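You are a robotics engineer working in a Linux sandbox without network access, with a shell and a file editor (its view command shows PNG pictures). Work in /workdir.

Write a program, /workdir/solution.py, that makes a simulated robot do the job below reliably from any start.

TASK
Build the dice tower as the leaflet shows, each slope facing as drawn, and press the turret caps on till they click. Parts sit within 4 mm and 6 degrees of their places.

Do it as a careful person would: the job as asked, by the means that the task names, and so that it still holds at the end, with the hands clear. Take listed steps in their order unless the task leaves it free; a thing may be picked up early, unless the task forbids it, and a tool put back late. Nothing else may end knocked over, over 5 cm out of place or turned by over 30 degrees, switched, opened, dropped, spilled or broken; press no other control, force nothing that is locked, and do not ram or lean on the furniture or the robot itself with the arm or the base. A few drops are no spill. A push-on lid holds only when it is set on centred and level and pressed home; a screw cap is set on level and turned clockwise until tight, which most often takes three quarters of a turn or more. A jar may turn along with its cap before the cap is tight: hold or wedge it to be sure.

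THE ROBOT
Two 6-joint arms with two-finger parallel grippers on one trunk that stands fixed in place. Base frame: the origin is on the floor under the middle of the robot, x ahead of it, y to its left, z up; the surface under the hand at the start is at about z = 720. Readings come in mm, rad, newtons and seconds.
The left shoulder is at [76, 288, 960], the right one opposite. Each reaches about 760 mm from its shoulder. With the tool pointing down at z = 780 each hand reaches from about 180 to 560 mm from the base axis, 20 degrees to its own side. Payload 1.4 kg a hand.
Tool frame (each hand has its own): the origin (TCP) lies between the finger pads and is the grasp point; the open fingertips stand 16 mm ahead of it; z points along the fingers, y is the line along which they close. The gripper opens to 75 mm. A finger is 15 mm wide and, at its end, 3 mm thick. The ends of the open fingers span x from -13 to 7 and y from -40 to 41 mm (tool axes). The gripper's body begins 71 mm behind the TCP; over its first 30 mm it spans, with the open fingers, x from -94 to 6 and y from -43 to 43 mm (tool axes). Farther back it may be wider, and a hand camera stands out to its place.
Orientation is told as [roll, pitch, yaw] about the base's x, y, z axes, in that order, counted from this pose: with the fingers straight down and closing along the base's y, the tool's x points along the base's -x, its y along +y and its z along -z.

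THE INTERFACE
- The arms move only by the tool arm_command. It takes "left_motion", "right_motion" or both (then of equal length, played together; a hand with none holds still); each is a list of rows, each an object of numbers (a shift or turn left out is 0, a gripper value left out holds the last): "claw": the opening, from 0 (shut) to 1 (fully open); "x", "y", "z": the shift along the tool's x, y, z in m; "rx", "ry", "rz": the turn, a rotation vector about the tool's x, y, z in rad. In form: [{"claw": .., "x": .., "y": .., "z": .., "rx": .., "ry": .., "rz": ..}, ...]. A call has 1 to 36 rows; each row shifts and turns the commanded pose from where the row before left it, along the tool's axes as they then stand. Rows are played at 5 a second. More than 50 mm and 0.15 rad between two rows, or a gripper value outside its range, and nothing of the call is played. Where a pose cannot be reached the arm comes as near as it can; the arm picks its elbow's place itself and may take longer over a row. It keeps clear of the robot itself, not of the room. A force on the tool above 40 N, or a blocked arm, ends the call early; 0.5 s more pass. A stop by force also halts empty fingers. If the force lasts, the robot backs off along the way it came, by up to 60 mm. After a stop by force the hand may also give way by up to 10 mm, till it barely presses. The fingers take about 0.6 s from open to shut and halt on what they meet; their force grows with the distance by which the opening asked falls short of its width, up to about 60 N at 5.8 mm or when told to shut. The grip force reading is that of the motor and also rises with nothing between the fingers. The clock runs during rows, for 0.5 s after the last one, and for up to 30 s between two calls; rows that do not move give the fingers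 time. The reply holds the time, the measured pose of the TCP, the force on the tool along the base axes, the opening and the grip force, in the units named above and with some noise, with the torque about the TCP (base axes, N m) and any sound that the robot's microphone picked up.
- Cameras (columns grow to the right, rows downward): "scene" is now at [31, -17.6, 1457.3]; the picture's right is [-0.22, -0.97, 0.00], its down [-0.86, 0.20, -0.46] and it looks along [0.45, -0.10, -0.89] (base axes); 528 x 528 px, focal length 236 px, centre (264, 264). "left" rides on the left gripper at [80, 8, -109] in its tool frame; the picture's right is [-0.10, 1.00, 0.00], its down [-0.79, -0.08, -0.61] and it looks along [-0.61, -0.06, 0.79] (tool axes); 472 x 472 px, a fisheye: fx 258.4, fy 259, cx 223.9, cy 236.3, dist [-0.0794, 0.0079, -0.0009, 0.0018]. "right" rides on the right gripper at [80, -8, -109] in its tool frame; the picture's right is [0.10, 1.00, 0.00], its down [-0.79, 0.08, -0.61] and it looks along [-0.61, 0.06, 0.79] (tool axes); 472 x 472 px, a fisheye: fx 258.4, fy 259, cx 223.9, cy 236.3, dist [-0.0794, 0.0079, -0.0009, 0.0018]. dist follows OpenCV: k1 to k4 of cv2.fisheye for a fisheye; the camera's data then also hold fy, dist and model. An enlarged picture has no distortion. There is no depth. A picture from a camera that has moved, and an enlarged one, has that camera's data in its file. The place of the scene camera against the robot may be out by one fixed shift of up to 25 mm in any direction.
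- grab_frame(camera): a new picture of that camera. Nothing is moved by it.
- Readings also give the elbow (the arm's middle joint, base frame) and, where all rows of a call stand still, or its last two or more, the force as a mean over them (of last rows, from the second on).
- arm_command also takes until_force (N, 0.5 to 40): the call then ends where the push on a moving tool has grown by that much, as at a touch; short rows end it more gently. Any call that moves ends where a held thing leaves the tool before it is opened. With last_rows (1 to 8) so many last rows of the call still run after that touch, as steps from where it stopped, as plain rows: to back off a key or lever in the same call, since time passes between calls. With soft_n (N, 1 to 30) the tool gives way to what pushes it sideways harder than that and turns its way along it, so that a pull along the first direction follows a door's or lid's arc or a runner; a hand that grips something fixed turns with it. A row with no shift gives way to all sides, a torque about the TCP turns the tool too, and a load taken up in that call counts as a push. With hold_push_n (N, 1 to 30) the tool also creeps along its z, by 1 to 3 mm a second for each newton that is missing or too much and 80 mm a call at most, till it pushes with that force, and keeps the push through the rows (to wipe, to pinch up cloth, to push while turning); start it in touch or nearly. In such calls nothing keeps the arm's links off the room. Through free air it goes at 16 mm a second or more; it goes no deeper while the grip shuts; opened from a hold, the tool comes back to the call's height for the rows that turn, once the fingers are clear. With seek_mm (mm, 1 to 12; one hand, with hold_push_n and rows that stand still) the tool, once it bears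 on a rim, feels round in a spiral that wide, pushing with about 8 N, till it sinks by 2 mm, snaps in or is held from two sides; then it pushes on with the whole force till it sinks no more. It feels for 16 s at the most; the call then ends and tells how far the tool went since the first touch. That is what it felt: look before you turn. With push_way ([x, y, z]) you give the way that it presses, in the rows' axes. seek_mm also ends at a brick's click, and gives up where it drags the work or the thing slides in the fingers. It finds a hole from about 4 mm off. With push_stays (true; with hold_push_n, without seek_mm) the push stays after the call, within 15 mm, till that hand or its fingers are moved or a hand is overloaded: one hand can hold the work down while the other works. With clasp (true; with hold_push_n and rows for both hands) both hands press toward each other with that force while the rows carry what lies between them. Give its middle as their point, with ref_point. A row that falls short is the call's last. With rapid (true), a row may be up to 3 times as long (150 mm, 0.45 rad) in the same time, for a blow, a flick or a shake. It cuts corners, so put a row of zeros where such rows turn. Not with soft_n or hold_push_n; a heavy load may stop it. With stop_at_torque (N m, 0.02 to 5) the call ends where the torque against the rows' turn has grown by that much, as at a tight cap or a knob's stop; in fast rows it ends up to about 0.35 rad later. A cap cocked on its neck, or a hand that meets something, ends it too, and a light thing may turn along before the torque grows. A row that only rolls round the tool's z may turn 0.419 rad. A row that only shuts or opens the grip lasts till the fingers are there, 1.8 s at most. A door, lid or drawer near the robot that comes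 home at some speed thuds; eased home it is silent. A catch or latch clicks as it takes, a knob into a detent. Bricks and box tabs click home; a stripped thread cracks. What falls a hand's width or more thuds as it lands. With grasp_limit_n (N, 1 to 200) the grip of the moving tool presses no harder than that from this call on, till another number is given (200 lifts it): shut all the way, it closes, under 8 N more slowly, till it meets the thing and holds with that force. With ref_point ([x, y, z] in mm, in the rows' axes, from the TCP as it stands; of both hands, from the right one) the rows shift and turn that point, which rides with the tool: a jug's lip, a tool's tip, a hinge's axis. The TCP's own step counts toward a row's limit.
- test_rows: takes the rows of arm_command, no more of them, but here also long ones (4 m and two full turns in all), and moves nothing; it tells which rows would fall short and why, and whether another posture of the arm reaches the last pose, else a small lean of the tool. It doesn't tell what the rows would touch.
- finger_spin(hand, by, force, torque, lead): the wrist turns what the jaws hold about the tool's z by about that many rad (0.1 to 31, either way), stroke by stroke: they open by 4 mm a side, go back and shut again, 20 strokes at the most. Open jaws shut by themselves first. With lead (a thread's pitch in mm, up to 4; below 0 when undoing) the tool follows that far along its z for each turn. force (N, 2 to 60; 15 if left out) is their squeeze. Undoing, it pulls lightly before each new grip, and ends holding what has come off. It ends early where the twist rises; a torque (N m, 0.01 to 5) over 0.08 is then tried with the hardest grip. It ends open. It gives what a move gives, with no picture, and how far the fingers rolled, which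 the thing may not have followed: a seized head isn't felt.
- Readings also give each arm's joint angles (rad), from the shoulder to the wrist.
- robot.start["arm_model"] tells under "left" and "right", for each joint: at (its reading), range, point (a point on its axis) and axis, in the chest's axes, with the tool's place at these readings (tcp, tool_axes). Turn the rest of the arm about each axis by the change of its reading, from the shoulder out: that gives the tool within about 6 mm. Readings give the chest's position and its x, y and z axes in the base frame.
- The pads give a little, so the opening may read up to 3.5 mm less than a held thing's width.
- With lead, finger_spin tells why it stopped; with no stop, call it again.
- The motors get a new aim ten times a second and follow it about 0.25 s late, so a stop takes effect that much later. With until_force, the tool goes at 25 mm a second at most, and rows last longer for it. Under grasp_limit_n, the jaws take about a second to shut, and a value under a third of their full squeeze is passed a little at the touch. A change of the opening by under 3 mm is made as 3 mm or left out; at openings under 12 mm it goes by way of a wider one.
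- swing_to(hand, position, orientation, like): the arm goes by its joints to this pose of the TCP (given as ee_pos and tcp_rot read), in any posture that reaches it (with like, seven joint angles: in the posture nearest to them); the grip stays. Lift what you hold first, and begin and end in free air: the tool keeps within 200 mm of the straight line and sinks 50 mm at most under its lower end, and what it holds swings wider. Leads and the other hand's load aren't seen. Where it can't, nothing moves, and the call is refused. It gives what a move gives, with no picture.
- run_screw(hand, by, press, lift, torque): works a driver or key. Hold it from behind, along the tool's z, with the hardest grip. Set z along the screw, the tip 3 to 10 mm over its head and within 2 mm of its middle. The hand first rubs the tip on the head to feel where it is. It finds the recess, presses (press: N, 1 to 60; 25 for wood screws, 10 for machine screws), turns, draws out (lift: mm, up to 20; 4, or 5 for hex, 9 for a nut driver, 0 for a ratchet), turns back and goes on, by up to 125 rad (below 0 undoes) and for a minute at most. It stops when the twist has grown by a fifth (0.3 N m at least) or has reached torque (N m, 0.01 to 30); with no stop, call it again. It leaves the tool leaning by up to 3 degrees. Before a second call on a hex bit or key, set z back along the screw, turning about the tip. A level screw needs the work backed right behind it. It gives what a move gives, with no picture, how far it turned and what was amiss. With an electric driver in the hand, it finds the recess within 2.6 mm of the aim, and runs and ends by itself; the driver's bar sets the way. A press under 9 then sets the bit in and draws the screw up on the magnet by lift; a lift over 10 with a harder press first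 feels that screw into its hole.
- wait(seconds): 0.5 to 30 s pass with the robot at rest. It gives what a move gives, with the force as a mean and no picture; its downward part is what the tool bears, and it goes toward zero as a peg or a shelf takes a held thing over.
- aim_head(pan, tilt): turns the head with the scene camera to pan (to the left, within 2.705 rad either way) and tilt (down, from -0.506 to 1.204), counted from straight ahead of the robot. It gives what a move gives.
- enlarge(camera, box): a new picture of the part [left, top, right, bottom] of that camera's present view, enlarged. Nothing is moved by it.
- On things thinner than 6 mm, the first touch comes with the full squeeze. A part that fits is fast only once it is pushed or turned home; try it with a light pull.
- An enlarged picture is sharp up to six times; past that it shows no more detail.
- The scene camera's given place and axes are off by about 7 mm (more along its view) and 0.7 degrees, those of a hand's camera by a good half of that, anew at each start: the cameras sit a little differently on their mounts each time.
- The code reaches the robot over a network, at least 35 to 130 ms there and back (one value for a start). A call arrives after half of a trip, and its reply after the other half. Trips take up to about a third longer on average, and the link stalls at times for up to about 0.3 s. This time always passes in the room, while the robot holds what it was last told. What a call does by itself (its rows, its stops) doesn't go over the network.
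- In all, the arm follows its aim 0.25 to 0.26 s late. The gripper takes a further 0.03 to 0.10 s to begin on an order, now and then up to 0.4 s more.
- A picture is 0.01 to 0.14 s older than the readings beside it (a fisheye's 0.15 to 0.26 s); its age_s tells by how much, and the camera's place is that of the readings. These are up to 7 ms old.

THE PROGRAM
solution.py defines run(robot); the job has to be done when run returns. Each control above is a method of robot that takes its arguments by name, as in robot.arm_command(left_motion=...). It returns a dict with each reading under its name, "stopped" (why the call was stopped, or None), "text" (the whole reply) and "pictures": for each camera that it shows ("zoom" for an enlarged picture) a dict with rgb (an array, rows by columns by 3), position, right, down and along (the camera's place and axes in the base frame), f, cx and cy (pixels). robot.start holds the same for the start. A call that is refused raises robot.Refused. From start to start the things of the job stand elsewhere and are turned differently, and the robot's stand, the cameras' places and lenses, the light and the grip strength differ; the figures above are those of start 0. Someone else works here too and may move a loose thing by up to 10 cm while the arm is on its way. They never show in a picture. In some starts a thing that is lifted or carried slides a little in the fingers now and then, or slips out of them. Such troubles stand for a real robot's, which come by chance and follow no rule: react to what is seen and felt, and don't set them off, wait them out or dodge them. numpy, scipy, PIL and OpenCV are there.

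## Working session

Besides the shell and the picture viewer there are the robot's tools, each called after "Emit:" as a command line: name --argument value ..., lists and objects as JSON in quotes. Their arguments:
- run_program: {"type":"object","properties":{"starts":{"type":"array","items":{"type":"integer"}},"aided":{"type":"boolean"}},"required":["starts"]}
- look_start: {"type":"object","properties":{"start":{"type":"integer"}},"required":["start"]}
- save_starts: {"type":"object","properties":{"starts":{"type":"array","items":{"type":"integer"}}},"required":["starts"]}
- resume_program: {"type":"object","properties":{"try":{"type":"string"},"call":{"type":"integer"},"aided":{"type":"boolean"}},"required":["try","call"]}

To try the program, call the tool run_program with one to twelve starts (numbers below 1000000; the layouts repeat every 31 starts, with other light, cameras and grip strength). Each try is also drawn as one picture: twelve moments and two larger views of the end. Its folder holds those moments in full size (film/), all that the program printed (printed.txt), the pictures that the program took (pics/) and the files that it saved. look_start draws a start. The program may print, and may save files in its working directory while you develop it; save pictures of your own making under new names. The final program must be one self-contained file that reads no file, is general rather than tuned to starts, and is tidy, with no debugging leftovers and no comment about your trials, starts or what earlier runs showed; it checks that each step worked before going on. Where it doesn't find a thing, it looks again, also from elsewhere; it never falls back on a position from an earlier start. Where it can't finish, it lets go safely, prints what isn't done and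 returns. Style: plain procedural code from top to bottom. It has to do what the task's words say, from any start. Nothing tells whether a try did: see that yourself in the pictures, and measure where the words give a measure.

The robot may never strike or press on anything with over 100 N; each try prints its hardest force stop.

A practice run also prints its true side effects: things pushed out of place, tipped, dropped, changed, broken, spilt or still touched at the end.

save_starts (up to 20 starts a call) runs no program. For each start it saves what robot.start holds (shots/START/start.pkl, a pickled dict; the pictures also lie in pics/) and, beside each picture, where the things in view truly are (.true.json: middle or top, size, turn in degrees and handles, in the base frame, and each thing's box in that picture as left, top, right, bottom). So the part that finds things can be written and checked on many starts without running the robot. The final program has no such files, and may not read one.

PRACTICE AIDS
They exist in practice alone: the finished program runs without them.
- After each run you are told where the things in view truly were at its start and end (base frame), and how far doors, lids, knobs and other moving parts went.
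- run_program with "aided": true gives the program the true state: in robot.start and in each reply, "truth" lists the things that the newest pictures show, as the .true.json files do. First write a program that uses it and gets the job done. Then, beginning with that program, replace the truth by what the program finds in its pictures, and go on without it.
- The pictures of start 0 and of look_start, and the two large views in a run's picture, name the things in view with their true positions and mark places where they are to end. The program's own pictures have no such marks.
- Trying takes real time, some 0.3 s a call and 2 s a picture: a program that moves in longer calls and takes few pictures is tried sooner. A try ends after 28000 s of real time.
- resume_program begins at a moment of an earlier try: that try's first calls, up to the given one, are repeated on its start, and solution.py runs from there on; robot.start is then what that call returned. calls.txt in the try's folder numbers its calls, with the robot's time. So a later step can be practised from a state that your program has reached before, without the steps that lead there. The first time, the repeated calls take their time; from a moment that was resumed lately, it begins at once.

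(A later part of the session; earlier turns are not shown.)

```bash
cd /workdir && cat src/2_vision.py src/3_find.py
```

```text
# ---------------------------------------------------------------- fitting models to pictures

def link(pose, mm=0.0, degrees=0.0):
    """A pose that a fit may change, with its doubt along and about its own axes."""
    return Record(pose=pose.copy(), doubt=np.r_[np.ones(3) * mm, np.radians(np.ones(3) * degrees)])


def hinge(pose, point, mm, degrees):
    """A chain for a pose that is in doubt about a given point, in the axes that the pose is given in."""
    return [link(shift(*point), mm, degrees), link(shift(*-np.asarray(point)) @ pose)]


def chained(chain):
    T = np.eye(4)
    for part in chain:
        T = T @ part.pose
    return T


def body(shape, chain):
    return Record(model=shape, chain=chain)


def camera_pose(picture):
    u, _, v = np.linalg.svd(np.array([picture["right"], picture["down"], picture["along"]]).T)
    T = shift(*picture["position"])
    T[:3, :3] = u @ v
    return T


def as_view(picture, chain):
    light = cv2.GaussianBlur(picture["rgb"].astype(np.float32) ** 1.5 / 16, (0, 0), 0.7)
    return Record(rgb=picture["rgb"], light=light, chain=chain, far=None, f=picture["f"],
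                  centre=np.array([picture["cx"], picture["cy"]]) - 0.5, size=np.array(light.shape[1::-1]))


def pixels(view, points):
    """Where points, given in the camera's frame, lie in an enlarged picture."""
    return view.centre + view.f * points[..., :2] / np.maximum(points[..., 2:], 1e-3)


def hidden(solids, eyes, points):
    """Which of the points have one of the solids between them and the eye."""
    hit = np.zeros(len(points), bool)
    reach, ray = length(eyes - points), unit(eyes - points)
    for piece in solids:
        middle = piece.points.mean(0)
        radius = length(piece.points - middle).max()
        ahead = ((middle - points) * ray).sum(1)
        i = np.flatnonzero(~hit & (length(middle - points) ** 2 - ahead ** 2 < radius ** 2) & (ahead > -radius))
        if len(i):
            rate = ray[i] @ piece.planes[:, :3].T
            t = -(points[i] @ piece.planes[:, :3].T + piece.planes[:, 3] + 0.15) / np.where(np.abs(rate) < 1e-9, 1e-9, rate)
            enter, leave = np.where(rate <= -1e-9, t, 0).max(1), np.where(rate > -1e-9, t, 1e9).min(1)
            hit[i] = np.maximum(enter, 0) < np.minimum(leave, reach[i])
    return hit


def facing_edges(shape, eyes):
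    ray = unit(eyes[..., None, :] - shape.edges)
    left, right = (ray * shape.left).sum(-1), (ray * shape.right).sum(-1)
    across = np.abs((ray * shape.along).sum(-1)) < 0.985
    return np.where(shape.smooth, left * right < 0, np.maximum(left, right) > 0.02) & across


def in_sight(view, thing, points, i, screens):
    """Those of the thing's points, numbered i, that lie in the picture with nothing in front of them."""
    pose, camera = chained(thing.chain), chained(view.chain)
    u = pixels(view, moved(inverse(camera) @ pose, points[i]))
    i = i[((u > 4) & (u < view.size - 5)).all(1)]
    for screen in screens:
        if len(i):
            into = inverse(chained(screen.chain))
            i = i[~hidden(screen.model.solids, moved(into, camera[:3, 3]), moved(into @ pose, points[i]))]
    return i


def seen_edges(view, thing, screens):
    eye = moved(inverse(chained(thing.chain)), chained(view.chain)[:3, 3])
    return in_sight(view, thing, thing.model.edges, np.flatnonzero(facing_edges(thing.model, eye)), screens)


def trace(view, thing, i):
    """Edge points in the picture: pixels, normals, places before the camera, and pixels along the normal per mm."""
    into = inverse(chained(view.chain)) @ chained(thing.chain)
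    places = moved(into, thing.model.edges[i])
    u = pixels(view, places)
    slope = np.stack([pixels(view, places + 0.01 * axis) - u for axis in np.eye(3)], -1) * 100
    way = unit(np.einsum("nij,nj->ni", slope, thing.model.along[i] @ into[:3, :3].T))
    normal = np.c_[-way[:, 1], way[:, 0]]
    return u, normal, places, np.einsum("nij,ni->nj", slope, normal)


def nearest_edge(view, u, normal, reach):
    """How many pixels along its normal each point is from a step in colour, and how strong that is."""
    offsets = np.arange(-2 * reach - 1, 2 * reach + 2) * 0.5
    strip = 0
    for aside in (-1.5, 0, 1.5):
        p = ((u + aside * normal[:, ::-1] * (1, -1))[:, None] + normal[:, None] * offsets[:, None]).astype(np.float32)
        strip = strip + cv2.remap(view.light, p[..., 0], p[..., 1], cv2.INTER_LINEAR, borderMode=cv2.BORDER_REPLICATE)
    step = length((strip[:, 2:] - strip[:, :-2]) / (strip.mean(1, keepdims=True) + 60))
    peak = (step[:, 1:-1] >= step[:, :-2]) & (step[:, 1:-1] > step[:, 2:])
    k = np.argmax(peak * np.sqrt(np.minimum(step[:, 1:-1], 0.25)) * np.exp(-(offsets[2:-2] / reach) ** 2), axis=1)
    row = np.arange(len(u))
    a, b, c = step[row, k], step[row, k + 1], step[row, k + 2]
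    return offsets[k + 2] + 0.25 * np.clip((a - c) / np.minimum(a - 2 * b + c, -1e-6), -1, 1), b * peak[row, k]


def fit(views, bodies, screens=(), reaches=(6, 4, 3, 3, 2, 2)):
    """Moves all links in doubt till model edges lie on picture edges, and notes on each body how well they do."""
    chains = [item.chain for item in [*views, *bodies]]
    links = list({id(part): part for chain in chains for part in chain if part.doubt.any()}.values())
    column = {id(part): 6 * k for k, part in enumerate(links)}
    first = [inverse(part.pose) for part in links]
    prior = np.concatenate([1 / np.maximum(part.doubt, 1e-5) ** 2 for part in links])
    for thing in bodies:
        thing.agree, thing.count = 0.0, 0
    for number, reach in enumerate(reaches):
        if number in (0, len(reaches) // 2):
            pairs = [(view, k, seen_edges(view, thing, [*bodies, *screens])) for view in views for k, thing in enumerate(bodies)]
        found = []
        for view, k, i in pairs:
            if len(i):
                u, normal, places, gain = trace(view, bodies[k], i)
                camera = chained(view.chain)
                places, gain, rows = moved(camera, places), gain @ camera[:3, :3].T, np.zeros((len(i), len(prior)))
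                for sign, chain in ((1, bodies[k].chain), (-1, view.chain)):
                    for depth, part in enumerate(chain):
                        if id(part) in column:
                            frame = chained(chain[:depth + 1])
                            local, at = gain @ frame[:3, :3], column[id(part)]
                            rows[:, at:at + 6] += sign * np.c_[local, np.cross(moved(inverse(frame), places), local)]
                found.append((rows, *nearest_edge(view, u, normal, reach), np.full(len(i), k)))
        if not found:
            return
        rows, miss, strength, owner = map(np.concatenate, zip(*found))
        used = np.concatenate([to_step(before @ part.pose) for before, part in zip(first, links)])
        change = np.zeros(len(prior))
        for width in (0.6, 0.35, 0.25):
            weight = np.clip((strength - 0.015) / 0.08, 0, 1) / (1 + ((miss - rows @ change) / (width * reach)) ** 2) ** 2
            change = np.linalg.solve(rows.T @ (rows * weight[:, None]) + np.diag(prior), rows.T @ (weight * miss) - prior * used)
        for part in links:
            part.pose = part.pose @ from_step(change[column[id(part)]:][:6])
    good = (np.abs(miss - rows @ change) < 0.9) & (strength > 0.03)
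    for k, thing in enumerate(bodies):
        thing.count = (owner == k).sum()
        thing.agree = good[owner == k].sum() / max(thing.count, 1)


def edge_distances(view):
    """For each of eight directions, how far (in quarter pixels) every pixel is from an edge that runs that way."""
    if view.far is None:
        level = cv2.GaussianBlur(np.log(view.light + 20), (0, 0), 0.7)
        gx, gy = cv2.Sobel(level, cv2.CV_32F, 1, 0), cv2.Sobel(level, cv2.CV_32F, 0, 1)
        xx, xy, yy = (np.einsum("ijk,ijk->ij", a, b) for a, b in ((gx, gx), (gx, gy), (gy, gy)))
        way, size = 0.5 * np.arctan2(2 * xy, xx - yy), 125 * np.sqrt(xx + yy)
        edge = cv2.Canny((size * np.cos(way)).astype(np.int16), (size * np.sin(way)).astype(np.int16), 25, 45, L2gradient=True)
        rows, columns = np.nonzero(edge)
        view.far = np.empty((8, *edge.shape), np.uint8)
        for k in range(8):
            near, free = np.cos(2 * way[rows, columns] - k * np.pi / 4) > 0.8, np.ones_like(edge)
            free[rows[near], columns[near]] = 0
            view.far[k] = np.minimum(cv2.distanceTransform(free, cv2.DIST_L2, 3) * 4, 255)
    return view.far


def direction_number(normal):
    return np.round(np.arctan2(normal[..., 1], normal[..., 0]) * 8 / np.pi).astype(int) % 8


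def edge_worth(width):
    return (1 / (1 + (np.arange(256) / 4 / width) ** 2)).astype(np.float32)


def search(views, bodies, loose, screens=(), count=3000):
    """Moves one link, anywhere within its doubt, to where the most model edges lie near picture edges."""
    dice, found = np.random.default_rng(0), []
    for (number, view), thing in product(enumerate(views), bodies):
        on_body, on_view = ([part is loose for part in item.chain] for item in (thing, view))
        i = seen_edges(view, thing, [*bodies, *screens]) if any(on_body) != any(on_view) else []
        if len(i):
            sign, chain = (1, thing.chain[:on_body.index(True) + 1]) if any(on_body) else (-1, view.chain[:on_view.index(True) + 1])
            u, normal, places, _ = trace(view, thing, i)
            into = inverse(chained(view.chain)) @ chained(chain)
            local = moved(inverse(into), places)
            motions = [*np.eye(3), *(np.cross(axis, local) for axis in np.eye(3))]
            slope = np.stack([pixels(view, moved(into, local + sign * 1e-4 * motion)) - u for motion in motions], -1) * 1e4
            found.append((u, slope * loose.doubt, direction_number(normal), np.full(len(i), number)))
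    if not found:
        return
    u, slope, direction, owner = map(np.concatenate, zip(*found))
    some = dice.permutation(len(u))[:240]
    u, slope, direction, owner = u[some], slope[some], direction[some], owner[some]

    def score(trials, width):
        total = 0
        for number, view in enumerate(views):
            i = owner == number
            p = (slope[i] @ trials.T + u[i, :, None] + 0.5).astype(np.int32).clip(0, view.size[:, None] - 1)
            total = total + edge_worth(width)[edge_distances(view)[direction[i, None], p[:, 1], p[:, 0]]].sum(0)
        return total / len(u) - 0.004 * (trials ** 2).sum(1)

    gain = np.einsum("nij,nik->jk", slope, slope) / len(u)
    trials = np.vstack([np.zeros(6), dice.normal(size=(count, 6))])
    for width in np.geomspace(max(np.sqrt(np.trace(gain)) / 5, 2), 1.2, 6):
        best = trials[np.argsort(-score(trials, width))[:count // 30]]
        jitter = np.linalg.cholesky(np.linalg.inv(gain / (0.6 * width) ** 2 + 6 * np.eye(6)))
        trials = np.vstack([best, np.repeat(best, 14, 0) + dice.normal(size=(14 * len(best), 6)) @ jitter.T])
    loose.pose = loose.pose @ from_step(trials[score(trials, 1.2).argmax()] * loose.doubt)


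# ---------------------------------------------------------------- finding things on the table

# Redness, yellowness and log brightness of each paint, and how far the first two may stray.
PAINTS = dict(brown=(0.15, 0.10, -0.6, 0.05), felt=(-0.17, 0.18, -0.8, 0.05), dowel=(0.05, 0.10, 0.5, 0.04),
              green=(-0.28, 0.29, -0.6, 0.08), pale=(0.02, 0.05, 0.3, 0.045), orange=(0.32, 0.18, -0.2, 0.06),
              wood=(0.22, 0.15, -0.6, 0.07), brick=(0.08, 0.13, 0.25, 0.04), red=(0.45, 0.06, -0.6, 0.07),
              glass=(-0.05, 0.02, 0.05, 0.05), grey=(-0.01, 0.01, -0.15, 0.035), yellow=(0.14, 0.30, -0.2, 0.06),
              blue=(-0.09, -0.24, -0.2, 0.09), table=(-0.01, 0.02, 0.0, 0.03), board=(0.09, 0.13, 0.3, 0.04),
              paper=(0.0, 0.01, 0.7, 0.03))
PAINT_NUMBER = {name: k for k, name in enumerate(PAINTS)}
UNSEEN = ("leaflet", "mast", "clutter")


def paint_likeness():
    """For each paint, how like it every one of 32 x 32 x 32 colours is."""
    r, g, b = (np.indices((32, 32, 32)).reshape(3, -1) * 8 + 9) / 94
    total = r + g + b
    return np.array([np.exp(-0.5 * (((r - g) / total - red) ** 2 + ((g - b) / total - yellow) ** 2) / stray ** 2
                            - 0.5 * ((np.log(total / 3) - bright) / 0.9) ** 2)
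                     for red, yellow, bright, stray in PAINTS.values()], np.float32)


LIKENESS = paint_likeness()


def colour_numbers(rgb):
    levels = rgb.astype(np.uint16) >> 3
    return levels[..., 0] << 10 | levels[..., 1] << 5 | levels[..., 2]


def likeness(view, points, paints):
    """How like the given paints the picture is where it shows these points of the room."""
    u = np.round(pixels(view, moved(inverse(chained(view.chain)), points))).astype(int).clip(0, view.size - 1)
    return LIKENESS[paints, colour_numbers(view.rgb[u[..., 1], u[..., 0]])]


def paint_numbers(names):
    return np.array([PAINT_NUMBER[name] for name in names], int)


def colour_match(views, thing, screens):
    """How well the faces of a fitted body have the colours that they should, from 0 to 1."""
    shape, pose, found = thing.model, chained(thing.chain), []
    for view in views:
        eye = moved(inverse(pose), chained(view.chain)[:3, 3])
        i = np.flatnonzero((unit(eye - shape.spots[:900]) * shape.normals[:900]).sum(1) > 0.15)
        i = in_sight(view, thing, shape.spots, i, [thing, *screens])
        found += list(likeness(view, moved(pose, shape.spots[i]), paint_numbers(shape.paints[i])))
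    return np.mean(np.minimum(np.array(found) * 2, 1)) if found else 0.0


def map_table(view):
    """Notes the outlines of the table and of the boards on it, and where the leaflet stands."""
    grid = np.stack(np.meshgrid(np.arange(170, 900, 4), np.arange(-700, 700, 4), [TABLE + 4], indexing="ij"), -1)[:, :, 0]
    u = np.round(pixels(view, moved(inverse(chained(view.chain)), grid))).astype(int).clip(0, view.size - 1)
    bright = view.rgb[u[..., 1], u[..., 0]].mean(-1)
    grey, wooden = (likeness(view, grid, PAINT_NUMBER[name]) for name in ("table", "board"))
    bright /= np.median(bright[grey > 0.3])

    def patches(mask, least):
        mask = cv2.morphologyEx(mask.astype(np.uint8), cv2.MORPH_OPEN, np.ones((3, 3), np.uint8))
        _, labels, stats, _ = cv2.connectedComponentsWithStats(mask, connectivity=4)
        return [grid[labels == k][:, :2].astype(np.float32) for k in np.flatnonzero(stats[:, 4] > least) if k]

    world.table = cv2.convexHull(np.vstack(patches((grey > 0.1) & (bright > 0.68) & (bright < 1.4), 800)))
    world.boards = [moved(rack.pose, list(product((-40, 240), (-120, 120), [0])))[:, :2] for rack in all_of("rack")]
    if world.boards:
        wooden_top = (wooden > 0.3) & (depth_inside(world.table, grid) > 0) & (depth_inside(world.boards[0], grid) < -90)
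        world.boards += [cv2.boxPoints(cv2.minAreaRect(patch)) for patch in patches(wooden_top, 800)]
    paper = patches((bright > 1.4) & (likeness(view, grid, PAINT_NUMBER["paper"]) > 0.1) & (grid[..., 0] > 600), 300)
    if paper:
        rim = cv2.convexHull(np.vstack(paper))[:, 0]
        sides = np.roll(rim, -1, 0) - rim
        k = sides[:, 1].argmin()
        pose = shift(*rim[k], TABLE) @ turn(Z, np.arctan2(sides[k, 0], -sides[k, 1]))
        local = moved(inverse(pose), np.c_[np.vstack(paper), np.zeros(sum(map(len, paper)))])
        foot = local[local[:, 0] < 30, 1]
        pose = pose @ shift(0, (foot.min() + foot.max()) / 2)
        world.things = [thing for thing in world.things if thing.kind != "leaflet"] + [new_thing("leaflet", pose)]


def new_thing(kind, pose):
    """seat: where a part sits on the base once it is built in; rise: how far it has to be lifted to be free;
    racked: whether it stands in the rack; failures: the names of the arms that have had trouble with it."""
    return Record(kind=kind, pose=pose, seat=None, rise=KINDS[kind].rise, racked=False, failures=[])


def all_of(kind):
    return [thing for thing in world.things if thing.kind == kind]


def depth_inside(polygon, points):
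    """How far inside a convex outline the points are; outside it is below zero."""
    sides = ConvexHull(polygon.reshape(-1, 2)).equations
    return -(points[..., :2] @ sides[:, :2].T + sides[:, 2]).max(-1)


def ground(points, inset=0):
    """The height of the table or board under the points, with the boards taken as smaller by an inset."""
    on_board = np.zeros(np.shape(points)[:-1], bool)
    for board in world.boards:
        on_board |= depth_inside(board, points) > inset
    return TABLE + BOARD * on_board


def resting(kind, rest):
    """The pose of a part that rests in this way with its middle over the origin."""
    shape = KINDS[kind].model
    x, y, _ = moved(rest, shape.middle)
    return shift(-x, -y, -moved(rest, shape.corners)[:, 2].min()) @ rest


def scan(view, kind, rest, places, step, screens):
    """Tries a resting part at each place with every heading; gives the best score and pose for each place."""
    shape, camera, lying = KINDS[kind].model, chained(view.chain), resting(kind, rest)
    folds = KINDS[kind].folds if abs(rest[2, 2]) > 0.99 else 1
    count = int(np.ceil(6 * length(moved(lying, shape.corners)[:, :2]).max() / step / folds))
    poses = turn(Z, np.arange(count) * 2 * np.pi / folds / count) @ lying
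    centre = places.mean(0)
    eyes = moved(inverse(shift(*centre) @ poses), camera[:3, 3])

    def template(points, facing, most):
        order = np.random.default_rng(0).permutation(len(points))
        i = order[np.argsort(~facing[:, order], axis=1, kind="stable")[:, :most]]
        room = moved(poses, points[i]) + centre
        clear = np.take_along_axis(facing, i, 1).ravel() & ~hidden(shape.solids, eyes.repeat(i.shape[1], 0), points[i].reshape(-1, 3))
        for screen in screens:
            into = inverse(chained(screen.chain))
            clear &= ~hidden(screen.model.solids, moved(into, camera[:3, 3]), moved(into, room.reshape(-1, 3)))
        clear = clear.reshape(i.shape)
        return i, moved(inverse(camera), room).astype(np.float32), (clear / np.maximum(clear.sum(1, keepdims=True), most / 3))

    def lookup(points, offsets):
        p = points[None] + offsets[:, None, None]
        scale = np.float32(view.f) / p[..., 2]
        return [(p[..., k] * scale + np.float32(view.centre[k] + 0.5)).astype(np.int32).clip(0, view.size[k] - 1) for k in (1, 0)]

    i, edges, edge_share = template(shape.edges, facing_edges(shape, eyes), 110)
    way = pixels(view, edges + shape.along[i] @ np.swapaxes(poses[:, :3, :3], 1, 2) @ camera[:3, :3]) - pixels(view, edges)
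    direction = direction_number(way[..., ::-1] * (-1, 1))
    facing = (unit(eyes[:, None] - shape.spots[:300]) * shape.normals[:300]).sum(-1) > 0.15
    j, spots, spot_share = template(shape.spots[:300], facing, 40)
    paints, worth = paint_numbers(shape.paints[:300])[j], edge_worth(0.45 * step * view.f / length(camera[:3, 3] - centre))
    scores = []
    for offsets in np.array_split(((places - centre) @ camera[:3, :3]).astype(np.float32), len(places) * count // 3000 + 1):
        row, column = lookup(edges, offsets)
        lines = (worth[edge_distances(view)[direction, row, column]] * edge_share).sum(-1)
        row, column = lookup(spots, offsets)
        colours = (np.minimum(2 * LIKENESS[paints, colour_numbers(view.rgb[row, column])], 1) * spot_share).sum(-1)
        scores.append(lines * (0.15 + colours))
    scores = np.vstack(scores)
    return scores.max(1), poses[scores.argmax(1)]


def candidates(view, kind, rest, places, step, screens, most):
    """The best separate poses for a resting part among those places that show its paint nearby."""
    shape, lying = KINDS[kind].model, resting(kind, rest)
    spots = moved(spins(4) @ lying, shape.spots[shape.paints == KINDS[kind].paint][:10]).reshape(-1, 3)
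    places = places[(likeness(view, places[:, None] + spots, PAINT_NUMBER[KINDS[kind].paint]) > 0.3).mean(1) > 0.2]
    cells, found = np.floor(places[:, :2] / 130), []
    for cell in np.unique(cells, axis=0):
        some = places[(cells == cell).all(1)]
        scores, poses = scan(view, kind, rest, some, step, screens)
        found += [(scores[k], shift(*some[k]) @ poses[k], some[k]) for k in np.argsort(-scores)[:60]]
    best = []
    for score, pose, place in sorted(found, key=lambda item: -item[0]):
        if len(best) < most and all(length(place - other) > 2.2 * step for _, _, other in best):
            best.append((score, pose, place))
    return [(score, pose) for score, pose, _ in best]


def untwisted(kind, pose, before):
    """The turn of a round part about its own axis cannot be seen, so it is left as it was before."""
    return pose @ turn(Z, -to_step(inverse(before) @ pose)[5]) if KINDS[kind].folds > 4 else pose


def refine(views, kind, pose, mm, degrees, screens=()):
    """Fits one part near a pose; gives the fitted pose, and how well its edges and its colours agree, from 0 to 1."""
    shape = KINDS[kind].model
    part = body(shape, hinge(pose, moved(pose, shape.middle), mm, degrees))
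    search(views, [part], part.chain[0], screens)
    fit(views, [part], screens, (4, 3, 2, 2))
    return untwisted(kind, chained(part.chain), pose), part.agree * min(part.count / 25, 1), colour_match(views, part, screens)


def overlap(kind, pose, things):
    """The share of a part that would lie within one of the things."""
    spots = moved(pose, KINDS[kind].model.spots[:150])
    return max([np.mean(box_distances(spots, thing.pose, KINDS[thing.kind].model.boxes) < 1.5) for thing in things], default=0)


def box_distances(points, pose, boxes):
    local = moved(inverse(pose), points)[..., None, :]
    beyond = np.maximum(boxes[:, 0] - local, local - boxes[:, 1])
    return (length(np.maximum(beyond, 0)) + np.minimum(beyond.max(-1), 0)).min(-1)


def as_screens(things):
    return [body(KINDS[thing.kind].model, [link(thing.pose)]) for thing in things if thing.kind not in UNSEEN]


def identify(views, kind, pose, mm, degrees, screens=(), colour_share=0.6, trust=0.0):
    """Like refine, but also tries the part turned in the ways that look much the same; gives a pose and its quality.

    Another turn has to be better by trust than the given one; with a trust of 1, none is tried.
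    """
    fits = [refine(views, kind, pose, mm, degrees, screens)]
    fits += [refine(views, kind, fits[0][0] @ flip, 1.5, 1.5, screens) for flip in KINDS[kind].lookalikes if trust < 1]
    fits = [(pose, edges * (1 - colour_share + colour_share * colours)) for pose, edges, colours in fits]
    return max(fits, key=lambda item: item[1] + 0.06 * (item[0][2, 2] > 0.9) + trust * (item is fits[0]))


def levelled(kind, pose):
    """The pose turned about the part's middle so that it lies as it would at rest, or None if that takes a wide turn."""
    if KINDS[kind].folds > 4:
        ups = [np.r_[unit(pose[2, :2]) * length(rest[2, :2]), rest[2, 2]] for rest in KINDS[kind].rests]
    else:
        ups = [(rest @ spin)[2, :3] for rest in KINDS[kind].rests for spin in spins(KINDS[kind].folds)]
    up = pose[:3, :3] @ max(ups, key=lambda up: up @ pose[2, :3])
    middle, axis = moved(pose, KINDS[kind].model.middle), np.cross(up, UP)
    righting = from_step(np.r_[0, 0, 0, unit(axis) * np.arcsin(min(length(axis), 1))])
    return shift(*middle) @ righting @ shift(*-middle) @ pose if up[2] > 0.975 else None


def settled(kind, pose):
    """The pose at which a part rests on the table or on a board, if one is close to the given pose."""
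    level = levelled(kind, pose)
    if level is None:
        return pose
    if KINDS[kind].folds > 4:
        level = level @ turn(Z, np.arctan2(level[2, 1], level[2, 0]))
    corners = moved(level, KINDS[kind].model.corners)
    drop = corners[:, 2].min() - ground(corners.mean(0))
    return shift(0, 0, -drop) @ level if abs(drop) < 10 else pose


def find_parts(view, kind, wanted, rests, unsure=2.0):
    """Looks over the whole table for so many parts of a kind, besides the things that are known."""
    step = np.clip(KINDS[kind].model.radius / 14, 4, 9)
    places = np.stack(np.meshgrid(np.arange(180, 810, step), np.arange(-680, 680, step), [0.0]), -1).reshape(-1, 3)
    places[:, 2] = ground(places)
    places = places[depth_inside(world.table, places) > -15]
    for leaflet in all_of("leaflet"):
        places = places[box_distances(places + UP, leaflet.pose, KINDS["leaflet"].model.boxes) > 0]
    screens, found = as_screens(world.things), []
    tried = [item for rest in rests for item in candidates(view, kind, rest, places, step, screens, 3 * wanted + 2)]
    tried.sort(key=lambda item: -item[0])
    fitted = [identify([view], kind, pose, (0.55 * step, 0.55 * step, unsure), 3, screens)
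              for score, pose in tried[:4 * wanted + 2 * len(rests)] if score > 0.5 * tried[0][0]]
    for pose, quality in sorted(fitted, key=lambda item: -item[1]):
        if len(found) < wanted and quality > 0.55 and overlap(kind, pose, world.things + found) < 0.25:
            found.append(new_thing(kind, pose))
    return found


def take_stock(view, rack):
    """Notes the parts that stand in the rack, and tells the panels apart by their colours."""
    for kind, place in STOCK:
        part, others = new_thing(kind, rack.pose @ place), [new_thing(k, rack.pose @ p) for k, p in STOCK if p is not place]
        if kind in PANELS:
            part.kind = max(PANELS, key=lambda panel: colour_match(
                [view], body(KINDS[panel].model, [link(part.pose)]), as_screens(others)))
        part.racked = True
        world.things.append(part)
```

```bash
cd /workdir && cat src/4_arm.py src/5_room.py src/6_look.py
```

```text
# ---------------------------------------------------------------- the arms

AXES = (Z, Y, Y, Y, X, Z)
LINKS = (shift(20), shift(0, 0, 264), shift(-60, 0, 245), shift(0, 0, 74), shift(), shift(44, 0, 166.3))
LOWEST = np.array([-1.7, -0.9, 0.42, -1.5, -1.5, -2.02])
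HIGHEST = np.array([1.7, 2.0, 2.7, 1.5, 1.5, 2.02])
STIFFNESS = np.array([80e3, 80e3, 80e3, 11e3, 11e3, 11e3])
# How far a joint trails its aim when it turns back and when it turns on, and how widely it lands.
TRAIL = np.array([(-5.5, -22, -21, -16, -13, -10), (5.5, 21, 15, 13.5, 13, 10)]) / 1000
SCATTER = np.array([1.7, 3.3, 4.5, 3.7, 2.0, 2.3]) / 1000
# By what share of a row the joints of the wrist lag behind the others.
LAG = np.array([0, 0, 0, 0.6, 0.65, 0.65])
DOWN = np.diag([-1.0, 1.0, -1.0, 1.0])
OPEN = 75.0
NEWTONS_PER_MM3 = 1.1e-5


def new_arm(name, side):
    """offsets: true joint angles less those read; mount: the camera in the tool's frame; grip: the held part in it."""
    return Record(name=name, side=side, root=shift(60, 300 * side, 960), offsets=np.zeros(6), trail=TRAIL.copy(),
                  mount=None, reading=None, aim=None, gap=OPEN, held=None, grip=None)


def other(arm):
    return next(item for item in world.arms if item is not arm)


def arm_frames(arm, joints):
    """The frame at each joint and, last, that of the tool."""
    frames = [np.broadcast_to(arm.root, joints.shape[:-1] + (4, 4))]
    for k, (axis, onward) in enumerate(zip(AXES, LINKS)):
        frames.append(frames[-1] @ turn(axis, joints[..., k]) @ onward)
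    return frames


def tool_pose(arm, joints):
    return arm_frames(arm, joints)[-1]


def joints_now(arm):
    return arm.reading + arm.offsets


def hand_pose(arm):
    return tool_pose(arm, joints_now(arm))


def joints_for(arm, pose):
    """The joint angles for poses of the tool; nan where a pose is too far away."""
    wrist = moved(pose, -LINKS[5][:3, 3]) - arm.root[:3, 3]
    bearing = np.arctan2(wrist[..., 1], wrist[..., 0])
    local = turn(Z, -bearing) @ pose
    lean, pitch = -np.arcsin(local[..., 1, 2].clip(-1, 1)), np.arctan2(local[..., 0, 2], local[..., 2, 2]) % (2 * np.pi)
    rest = turn(X, -lean) @ turn(Y, -pitch) @ local
    x = np.hypot(wrist[..., 0], wrist[..., 1]) - LINKS[0][0, 3] - LINKS[3][2, 3] * np.sin(pitch)
    z = wrist[..., 2] - LINKS[3][2, 3] * np.cos(pitch)
    upper, fore = LINKS[1][2, 3], length(LINKS[2][:3, 3])
    cosine = (x ** 2 + z ** 2 - upper ** 2 - fore ** 2) / (2 * upper * fore)
    bend = np.arccos(np.where(np.abs(cosine) <= 1, cosine, np.nan))
    shoulder = np.arctan2(x, z) - np.arctan2(fore * np.sin(bend), upper + fore * np.cos(bend))
    elbow = bend - np.arctan2(LINKS[2][0, 3], LINKS[2][2, 3])
    return np.stack([bearing, shoulder, elbow, pitch - shoulder - elbow, lean, np.arctan2(rest[..., 1, 0], rest[..., 0, 0])], -1)


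def leeway(arm, joints):
    """How far the joints are from the nearest end of their ranges; below zero where they are out of range."""
    reading = joints - arm.offsets
    return np.nan_to_num(np.minimum(reading - LOWEST, HIGHEST - reading).min(-1), nan=-1.0)


def jacobian(arm, joints, point):
    """How a point that rides with the tool, given in the tool's frame, shifts and turns with each joint."""
    *frames, tool = arm_frames(arm, joints)
    axes = np.stack([frame[..., :3, axis] for frame, axis in zip(frames, AXES)], -2)
    levers = moved(tool, point)[..., None, :] - np.stack([frame[..., :3, 3] for frame in frames], -2)
    return np.swapaxes(np.concatenate([np.cross(axes, levers), axes], -1), -1, -2)


def strain(arm, joints, force, point):
    """How far the joints have to be aimed beyond where they are, to push with a force at a point of the tool."""
    return force @ jacobian(arm, joints, point)[..., :3, :] / STIFFNESS


def load_strain(arm, joints):
    if arm.held is None:
        return np.zeros_like(joints)
    shape = KINDS[arm.held.kind].model
    return strain(arm, joints, NEWTONS_PER_MM3 * shape.volume * UP, moved(arm.grip, shape.balance))


def read_pose(reply, arm):
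    roll, pitch, yaw = reply[arm.name + "_tcp_rot"]
    return shift(*reply[arm.name + "_ee_pos"]) @ turn(Z, yaw) @ turn(Y, pitch) @ turn(X, roll) @ DOWN


def note(reply):
    """Takes over the readings of a reply."""
    for arm in world.arms:
        arm.reading, arm.gap = joints_for(arm, read_pose(reply, arm)), reply[arm.name + "_finger_gap"]
        if arm.held is not None:
            arm.held.pose = hand_pose(arm) @ arm.grip
    return reply


def aim_afresh(arm):
    """Aims the arm at where it is, so that its aim is known."""
    aim = arm.reading + arm.trail.mean(0) + load_strain(arm, joints_now(arm))
    pose = tool_pose(arm, aim)
    angles = Rotation.from_matrix((pose @ DOWN)[:3, :3]).as_euler("xyz")
    note(world.robot.swing_to(hand=arm.name, position=pose[:3, 3].tolist(), orientation=angles.tolist()))
    arm.aim = aim


def send(arm, aims, gap=None):
    """Plays joint aims as rows. Raises Trouble if the robot stops on the way."""
    rows, pose = [], tool_pose(arm, arm.aim)
    for aim in aims:
        step = to_step(inverse(pose) @ tool_pose(arm, aim))
        count = int(max(length(step[:3]) / 45, length(step[3:]) / 0.135)) + 1
        for after in tool_pose(arm, np.linspace(arm.aim, aim, count + 1)[1:]):
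            step = to_step(inverse(pose) @ after) / (1000, 1000, 1000, 1, 1, 1)
            rows.append(dict(zip(("x", "y", "z", "rx", "ry", "rz"), step.tolist())))
            pose = after
        arm.aim = aim
    if gap is not None:
        rows[0]["claw"] = float(np.clip(gap / OPEN, 0, 1))
    for first in range(0, len(rows), 36):
        reply = note(world.robot.arm_command(**{arm.name + "_motion": rows[first:first + 36]}))
        if reply["stopped"]:
            aim_afresh(arm)
            raise Trouble(f"the {arm.name} arm was stopped: {reply['stopped']}")
    return reply


def follow(arm, path, gap=None, beyond=0.0, free=True):
    """Goes through joint angles, one a row. Each joint is aimed ahead by what it trails, and slackened at the end.

    beyond is a further strain, for pushing. A move through free air also teaches how far the joints trail.
    """
    points = np.vstack([joints_now(arm), path])
    if leeway(arm, points[1:]).min() < min(leeway(arm, points[0]), 0) - 0.015:
        raise Trouble(f"the {arm.name} arm cannot reach so far")
    ways = np.sign(np.diff(points, axis=0)) * (np.ptp(points, axis=0) > 0.001)
    aims = points[1:] - arm.offsets + load_strain(arm, points[1:]) + arm.trail.mean(0) + beyond
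    ahead = aims + ways * (arm.trail[1] - arm.trail[0]) / 2
    ahead[:-1] += LAG * np.diff(ahead, axis=0)
    reply = send(arm, [*ahead, *[ahead[-1]] * 3, aims[-1]], gap)
    if free:
        miss = np.clip(points[-1] - joints_now(arm), -0.012, 0.012)
        arm.trail += 0.35 * miss * (ways[-1] == np.array([[-1], [1]]))
    return reply


def eased(count):
    """Shares of a way, in so many rows, that start and end slowly."""
    return (1 - np.cos(np.pi * np.arange(1, count + 1) / count)) / 2


def swing(arm, start, goal):
    """The rows of a straight way in the joints."""
    poses = tool_pose(arm, np.linspace(start, goal, 9))
    steps = np.array([to_step(step) for step in inverse(poses[:-1]) @ poses[1:]])
    count = int(max(length(steps[:, :3]).sum() / 28, length(steps[:, 3:]).sum() / 0.09)) + 2
    return start + eased(count)[:, None] * (goal - start)


def line(arm, goal, pace):
    """The rows of a straight way of the tool to a pose, with about so many mm in each."""
    start = hand_pose(arm)
    step = to_step(inverse(start) @ goal)
    count = int(max(length(step[:3]) / pace, length(step[3:]) / 0.08)) + 1
    return joints_for(arm, np.array([start @ from_step(step * share) for share in eased(count)]))


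def glide(arm, goal, pace=14.0, **options):
    return follow(arm, line(arm, goal, pace), **options)


def set_fingers(arm, gap):
    send(arm, [arm.aim] * 4, gap)


JOINT_SETS = [np.flatnonzero(used) for used in product((0, 1), repeat=6)][1:]


def line_up(arm, goal, point, weights, within):
    """Nudges the tool to a pose till the weighted error of a point of it is within bounds; tells that error.

    A joint that is moved lands a little off and the others stay put, so each nudge moves as few as will do.
    """
    for attempt in range(12):
        pose, joints = hand_pose(arm), joints_now(arm)
        error = weights @ np.r_[moved(goal, point) - moved(pose, point), to_step(goal @ inverse(pose))[3:]]
        if length(error) < within * (1 + attempt / 12):
            break
        effect, options = weights @ jacobian(arm, joints, point), []
        for used in JOINT_SETS:
            change = np.zeros(6)
            change[used] = np.linalg.lstsq(effect[:, used], error, rcond=None)[0]
            spread = effect[:, used] * (SCATTER[used] + 0.03 * np.abs(change[used]))
            if leeway(arm, joints + change) > min(leeway(arm, joints), 0) - 0.01:
                options.append((length(error - effect @ change) ** 2 + 0.6 * (spread ** 2).sum(), joints + change))
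        if not options:
            break
        follow(arm, [min(options, key=lambda item: item[0])[1]])
    return length(error)


# ---------------------------------------------------------------- keeping clear

MARGIN = 28.0
LEVERS = np.array([500, 500, 420, 300, 240, 140])
FINGER = KINDS["finger_b"].model
FINGER_POINTS = np.vstack([FINGER.edges[::2], FINGER.spots[:90], FINGER.corners])
HAND_BALLS = np.array([(x, y, -86, 17) for x in np.linspace(-83, -7, 6) for y in np.linspace(-33, 33, 5)]
                      + [(-44, 0, z, 37) for z in range(-125, -200, -24)]
                      + [(x, 0, -137, 17) for x in (0, 22, 44, 66)] + [(92, y, -125, 20) for y in (-9, 9)], float)
HAND_OUTLINE = np.array([(x, 0, z, 1.0) for x, z in ((5.6, 16), (-5.3, 16), (-16.6, 4), (-72, -52), (-96, -71), (106, -111))])


def finger_things(pose, gap):
    return [new_thing(kind, pose @ shift(0, side * gap / 2)) for kind, side in (("finger_a", -1), ("finger_b", 1))]


def arm_things(arm, joints=None):
    frames = arm_frames(arm, joints_now(arm) if joints is None else joints)
    return finger_things(frames[6], arm.gap) + [new_thing("hand", frames[6])] + [
        new_thing("limb", frames[k] @ shift(0, 0, -250)) for k in (2, 3)]


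def obstacles(arm):
    return [thing for thing in world.things if thing is not arm.held] + arm_things(other(arm))


def hand_balls(gap):
    """Balls that stand for the hand, as rows of place and radius in the tool's frame."""
    finger = np.c_[FINGER_POINTS + (0, gap / 2, 0), np.zeros(len(FINGER_POINTS))]
    return np.vstack([finger, finger * (1, -1, 1, 1), HAND_BALLS])


def distances(points, things, limit):
    """How far the points are from the nearest of the things, up to a limit."""
    least = np.full(points.shape[:-1], float(limit))
    for thing in things:
        shape = KINDS[thing.kind].model
        middle = moved(thing.pose, shape.middle)
        near = np.einsum("...i,...i->...", points - middle, points - middle) < (shape.radius + limit) ** 2
        if near.any():
            least[near] = np.minimum(least[near], box_distances(points[near], thing.pose, shape.boxes))
    return least


def clearance(arm, joints, gap, things, carried=None, floor=True):
    """For each row of joint angles, how far the arm and what it carries stay from the things and the table."""
    frames, balls = arm_frames(arm, joints), hand_balls(gap)
    if carried is not None:
        shape = KINDS[carried.kind].model
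        outside = moved(arm.grip, np.vstack([shape.spots[:120], shape.edges[::len(shape.edges) // 100 + 1]]))
        balls = np.vstack([balls, np.c_[outside, np.zeros(len(outside))]])
    forearm = np.array([(0, 0, z, 48.0) for z in range(-250, 51, 50)])
    points = np.concatenate([moved(frames[6], balls[:, :3]), moved(frames[3], forearm[:, :3])], -2)
    radii = np.r_[balls[:, 3], forearm[:, 3]]
    room = points[..., 2] - ground(points, 6) + (1.5 if floor else 50)
    for some, limit in ((radii == 0, MARGIN + 5), (radii > 0, 110)):
        room[:, some] = np.minimum(room[:, some], distances(points[:, some], things, limit))
    return (room - radii).min(-1)


def span(a, b):
    return length((a - b) * LEVERS)


def route(arm, goal):
    """Joint angles to go through, so that the arm comes to the goal with room to spare."""
    start, things = joints_now(arm), obstacles(arm)
    at_ends = clearance(arm, np.array([start, goal]), arm.gap, things, arm.held) - 2

    def free(a, b):
        steps = np.linspace(a, b, int(span(a, b) / 18) + 2)
        wanted = np.minimum(np.minimum(at_ends[0] + 0.1 * span(steps, start), at_ends[1] + 0.1 * span(steps, goal)), MARGIN)
        return all((clearance(arm, steps[k::4], arm.gap, things, arm.held) >= wanted[k::4]).all()
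                   for k in (2, 0, 1, 3) if k < len(steps))

    if free(start, goal):
        return [goal]
    trees = [[(0.0, [start])], [(0.0, [goal])]]
    for attempt in range(400):
        share = np.clip(world.dice.uniform(-0.3, 1.3), 0, 1)
        via = start + share * (goal - start) + (world.dice.normal(size=6) * 30 - (0, 45, 20, 0, 0, 0)) * (1.5 + attempt / 40) / LEVERS
        via = np.clip(via, LOWEST + arm.offsets + 0.03, HIGHEST + arm.offsets - 0.03)
        if clearance(arm, via[None], arm.gap, things, arm.held)[0] < min(MARGIN, at_ends.min() + 5):
            continue
        reached = []
        for tree in trees:
            ranked = sorted(tree, key=lambda node: 0.6 * node[0] + span(node[1][-1], via))[:3]
            for cost, path in ranked:
                if free(path[-1], via):
                    tree.append((cost + span(path[-1], via) + 60, path + [via]))
                    reached.append(path)
                    break
        if len(reached) == 2:
            return reached[0][1:] + [via] + reached[1][::-1]
    raise Trouble(f"no free way for the {arm.name} arm")


def travel(arm, goal, gap=None):
    if leeway(arm, goal) < -0.015:
        raise Trouble(f"the {arm.name} arm cannot reach so far")
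    stops = [joints_now(arm), *route(arm, goal)]
    follow(arm, np.vstack([swing(arm, a, b) for a, b in zip(stops, stops[1:])]))
    if gap is not None:
        set_fingers(arm, gap)


def park(arm):
    """Takes the arm out to its own side, where it hides nothing from the head."""
    rest = np.array([0.9 * arm.side, 0.3, 1.4, 1.3, 0, 0])
    if span(joints_now(arm), rest) > 60:
        travel(arm, rest)


def viewpoints(arm, point, near, far, things, room):
    """Joint angles that bring the point before the hand's camera with room around the arm, and the camera's places."""
    count, dice = 1200, world.dice
    toward = np.arctan2(*(point - arm.root[:3, 3])[1::-1])
    sight = turn(Z, toward + dice.uniform(-1.3, 1.3, count)) @ turn(Y, dice.uniform(-1.35, -0.1, count)) @ DOWN
    eyes = point - dice.uniform(near, far, (count, 1)) * sight[:, :3, 2]
    poses = sight @ turn(Z, dice.uniform(-0.8, 0.8, count)) @ turn(Y, 0.25)
    poses[:, :3, 3] = eyes - poses[:, :3, :3] @ arm.mount[:3, 3]
    joints = joints_for(arm, poses)
    i = np.flatnonzero(leeway(arm, joints) > 0.12)[:220]
    i = i[clearance(arm, joints[i], arm.gap, things) > min(room, MARGIN)]
    i = i[(distances(moved(poses[i], HAND_BALLS[:, :3]), things, room + 40) - HAND_BALLS[:, 3]).min(-1) > room]
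    return joints[i], eyes[i]


def share_in_sight(eyes, points, things):
    """For each eye, the share of the points that none of the things hide."""
    pairs = np.repeat(eyes, len(points), 0), np.tile(points, (len(eyes), 1))
    clear = np.ones(len(pairs[0]), bool)
    for thing in things:
        clear[clear] = ~hidden(KINDS[thing.kind].model.solids, *(moved(inverse(thing.pose), ends[clear]) for ends in pairs))
    return clear.reshape(len(eyes), len(points)).mean(1)


# ---------------------------------------------------------------- taking pictures

def enlarged(camera, pose, points, radius):
    """An enlarged picture of what lies within a radius of some points, from a camera at this pose."""
    lens, local = world.lenses[camera], moved(inverse(pose), np.atleast_2d(points))
    angles = np.arctan2(length(local[:, :2]), local[:, 2])
    spread = angles * np.polyval([*lens["dist"][::-1], 1], angles ** 2) if "dist" in lens else np.tan(angles)
    places = (lens["cx"], lens["cy"]) + lens["f"] * spread[:, None] * unit(local[:, :2])
    margins, size = lens["f"] * radius / length(local)[:, None], len(lens["rgb"])
    low, high = (places - margins).min(0), (places + margins).max(0)
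    half = int(np.clip((high - low).max() / 2, size / 12, size / 3))
    left, top = np.clip((low + high) / 2, half, size - half).astype(int) - half
    box = [int(left), int(top), int(left) + 2 * half, int(top) + 2 * half]
    return world.robot.enlarge(camera=camera, box=box)["pictures"]["zoom"]


def hand_view(arm, points, radius, mm=0.0, degrees=0.0):
    pose = hand_pose(arm) @ arm.mount
    return as_view(enlarged(arm.name, pose, points, radius), hinge(pose, np.atleast_2d(points).mean(0), mm, degrees))


def head_view(point, radius, mm=0.0, degrees=0.0):
    return as_view(enlarged("scene", world.head, point, radius), hinge(world.head, point, mm, degrees))


def overview():
    """The whole table in one picture, put together from six enlarged ones."""
    places = [np.array([x, y, TABLE + 20]) for x in (330, 640) for y in (400, 0, -400)]
    tiles = [enlarged("scene", world.head, place, 0.31 * length(place - world.head[:3, 3])) for place in places]
    corners = np.array([(-tile["cx"], -tile["cy"]) for tile in tiles])
    first = corners.min(0)
    width, height = (corners.max(0) - first + len(tiles[0]["rgb"])).astype(int)
    rgb = np.zeros((height, width, 3), np.uint8)
    for tile, corner in zip(tiles, corners):
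        scale = tiles[0]["f"] / tile["f"]
        place = np.c_[np.eye(2) * scale, (corner + 0.5) * scale - 0.5 - first]
        cv2.warpAffine(tile["rgb"], place, (int(width), int(height)), rgb, cv2.INTER_CUBIC, cv2.BORDER_TRANSPARENT)
    return as_view(dict(rgb=rgb, f=tiles[0]["f"], cx=-first[0], cy=-first[1]), [link(world.head)])


# ---------------------------------------------------------------- calibration

def find_mount(arm):
    """Finds where the camera sits on the hand, from its picture of the open fingers."""
    pose = hand_pose(arm)
    picture = enlarged(arm.name, pose @ arm.mount, moved(pose, (0, 0, -15)), 75)
    view = as_view(picture, [link(arm.mount, (3, 3, 7), 0.3)])
    fingers = as_screens(finger_things(np.eye(4), arm.gap))
    search([view], fingers, view.chain[0], count=6000)
    fit([view], fingers, reaches=(3, 3, 2, 2))
    arm.mount = chained(view.chain)


def sight_base(arm, base, doubt):
    """The joint readings and the base's pose before the hand's camera, or None if it doesn't show well."""
    middle = moved(base.pose, (50, 0, 30))
    view = hand_view(arm, middle, 170)
    screens = as_screens([thing for thing in world.things if thing is not base] + finger_things(hand_pose(arm), arm.gap))
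    part = body(KINDS["base"].model, hinge(base.pose, middle, 5 * doubt, doubt))
    search([view], [part], part.chain[0], screens, 9000)
    fit([view], [part], screens, (5, 4, 3, 3, 2, 2))
    return (arm, arm.reading, inverse(chained(view.chain)) @ chained(part.chain)) if part.agree > 0.55 else None


def calibrate(sightings, base, mounts):
    """Finds the joint offsets, camera mounts and place of the base that explain the sightings best."""
    first, about = base.pose, shift(50, 0, 30)
    doubts = np.r_[np.tile([*[0.025] * 6, 0.7, 0.7, 1.2, 0.007, 0.007, 0.007], 2), 25, 25, 0.03]

    def misfit(scaled):
        values = scaled * doubts
        for arm, mount, own in zip(world.arms, mounts, values[:24].reshape(2, 12)):
            arm.offsets, arm.mount = own[:6], mount @ from_step(own[6:])
        base.pose = shift(*first[:2, 3] + values[24:26], TABLE) @ turn(Z, heading(first) + values[26])
        errors = [to_step(inverse(base.pose @ about) @ tool_pose(arm, reading + arm.offsets) @ arm.mount @ seen @ about)
                  for arm, reading, seen in sightings]
        return np.r_[(np.array(errors) / (0.7, 0.7, 0.7, 0.003, 0.003, 0.003)).ravel(), scaled]

    return misfit(least_squares(misfit, np.zeros(len(doubts)), loss="soft_l1", f_scale=2.0).x)


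def calibrate_arms(base):
    """Looks at the base from several postures of each arm, and learns from that where the hands truly are."""
    for arm in world.arms:
        find_mount(arm)
    mounts, sightings = [arm.mount for arm in world.arms], []
    for arm in world.arms:
        postures, _ = viewpoints(arm, moved(base.pose, (50, 0, 30)), 280, 420, obstacles(arm), 45)
        apart, seen = span(postures, joints_now(arm)).max() - span(postures, joints_now(arm)), 0
        for _ in range(10):
            posture = postures[apart.argmax()]
            apart = span(postures, posture) if not seen else np.minimum(apart, span(postures, posture))
            travel(arm, posture)
            sighting = sight_base(arm, base, 3 if not seen else 1.5)
            if sighting:
                sightings.append(sighting)
                calibrate(sightings, base, mounts)
                seen += 1
            if seen == 6:
                break
        park(arm)
        if seen < 3:
            raise Trouble(f"the {arm.name} hand's camera does not find the base")


def calibrate_head(view, base, rack, base_as_seen):
    """Shifts the head's camera so that it sees the base where the hands have found it."""
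    correction = shift(*base.pose[:2, 3], 0) @ turn(Z, heading(base.pose) - heading(base_as_seen)) @ shift(
        *-base_as_seen[:2, 3], TABLE - base_as_seen[2, 3])
    view.chain, rough = hinge(correction @ world.head, base.pose[:3, 3], 5, 0.8), correction @ rack.pose
    bodies = [body(KINDS["base"].model, [link(base.pose)]),
              body(KINDS["full_rack"].model, [link(shift(*rough[:2, 3], TABLE) @ turn(Z, heading(rough)), (8, 8, 0), (0, 0, 1.5))])]
    search([view], bodies[:1], view.chain[0])
    search([view], bodies[1:], bodies[1].chain[0])
    fit([view], bodies)
    world.head, rack.pose = chained(view.chain), chained(bodies[1].chain)
    view.chain = [link(world.head)]
```

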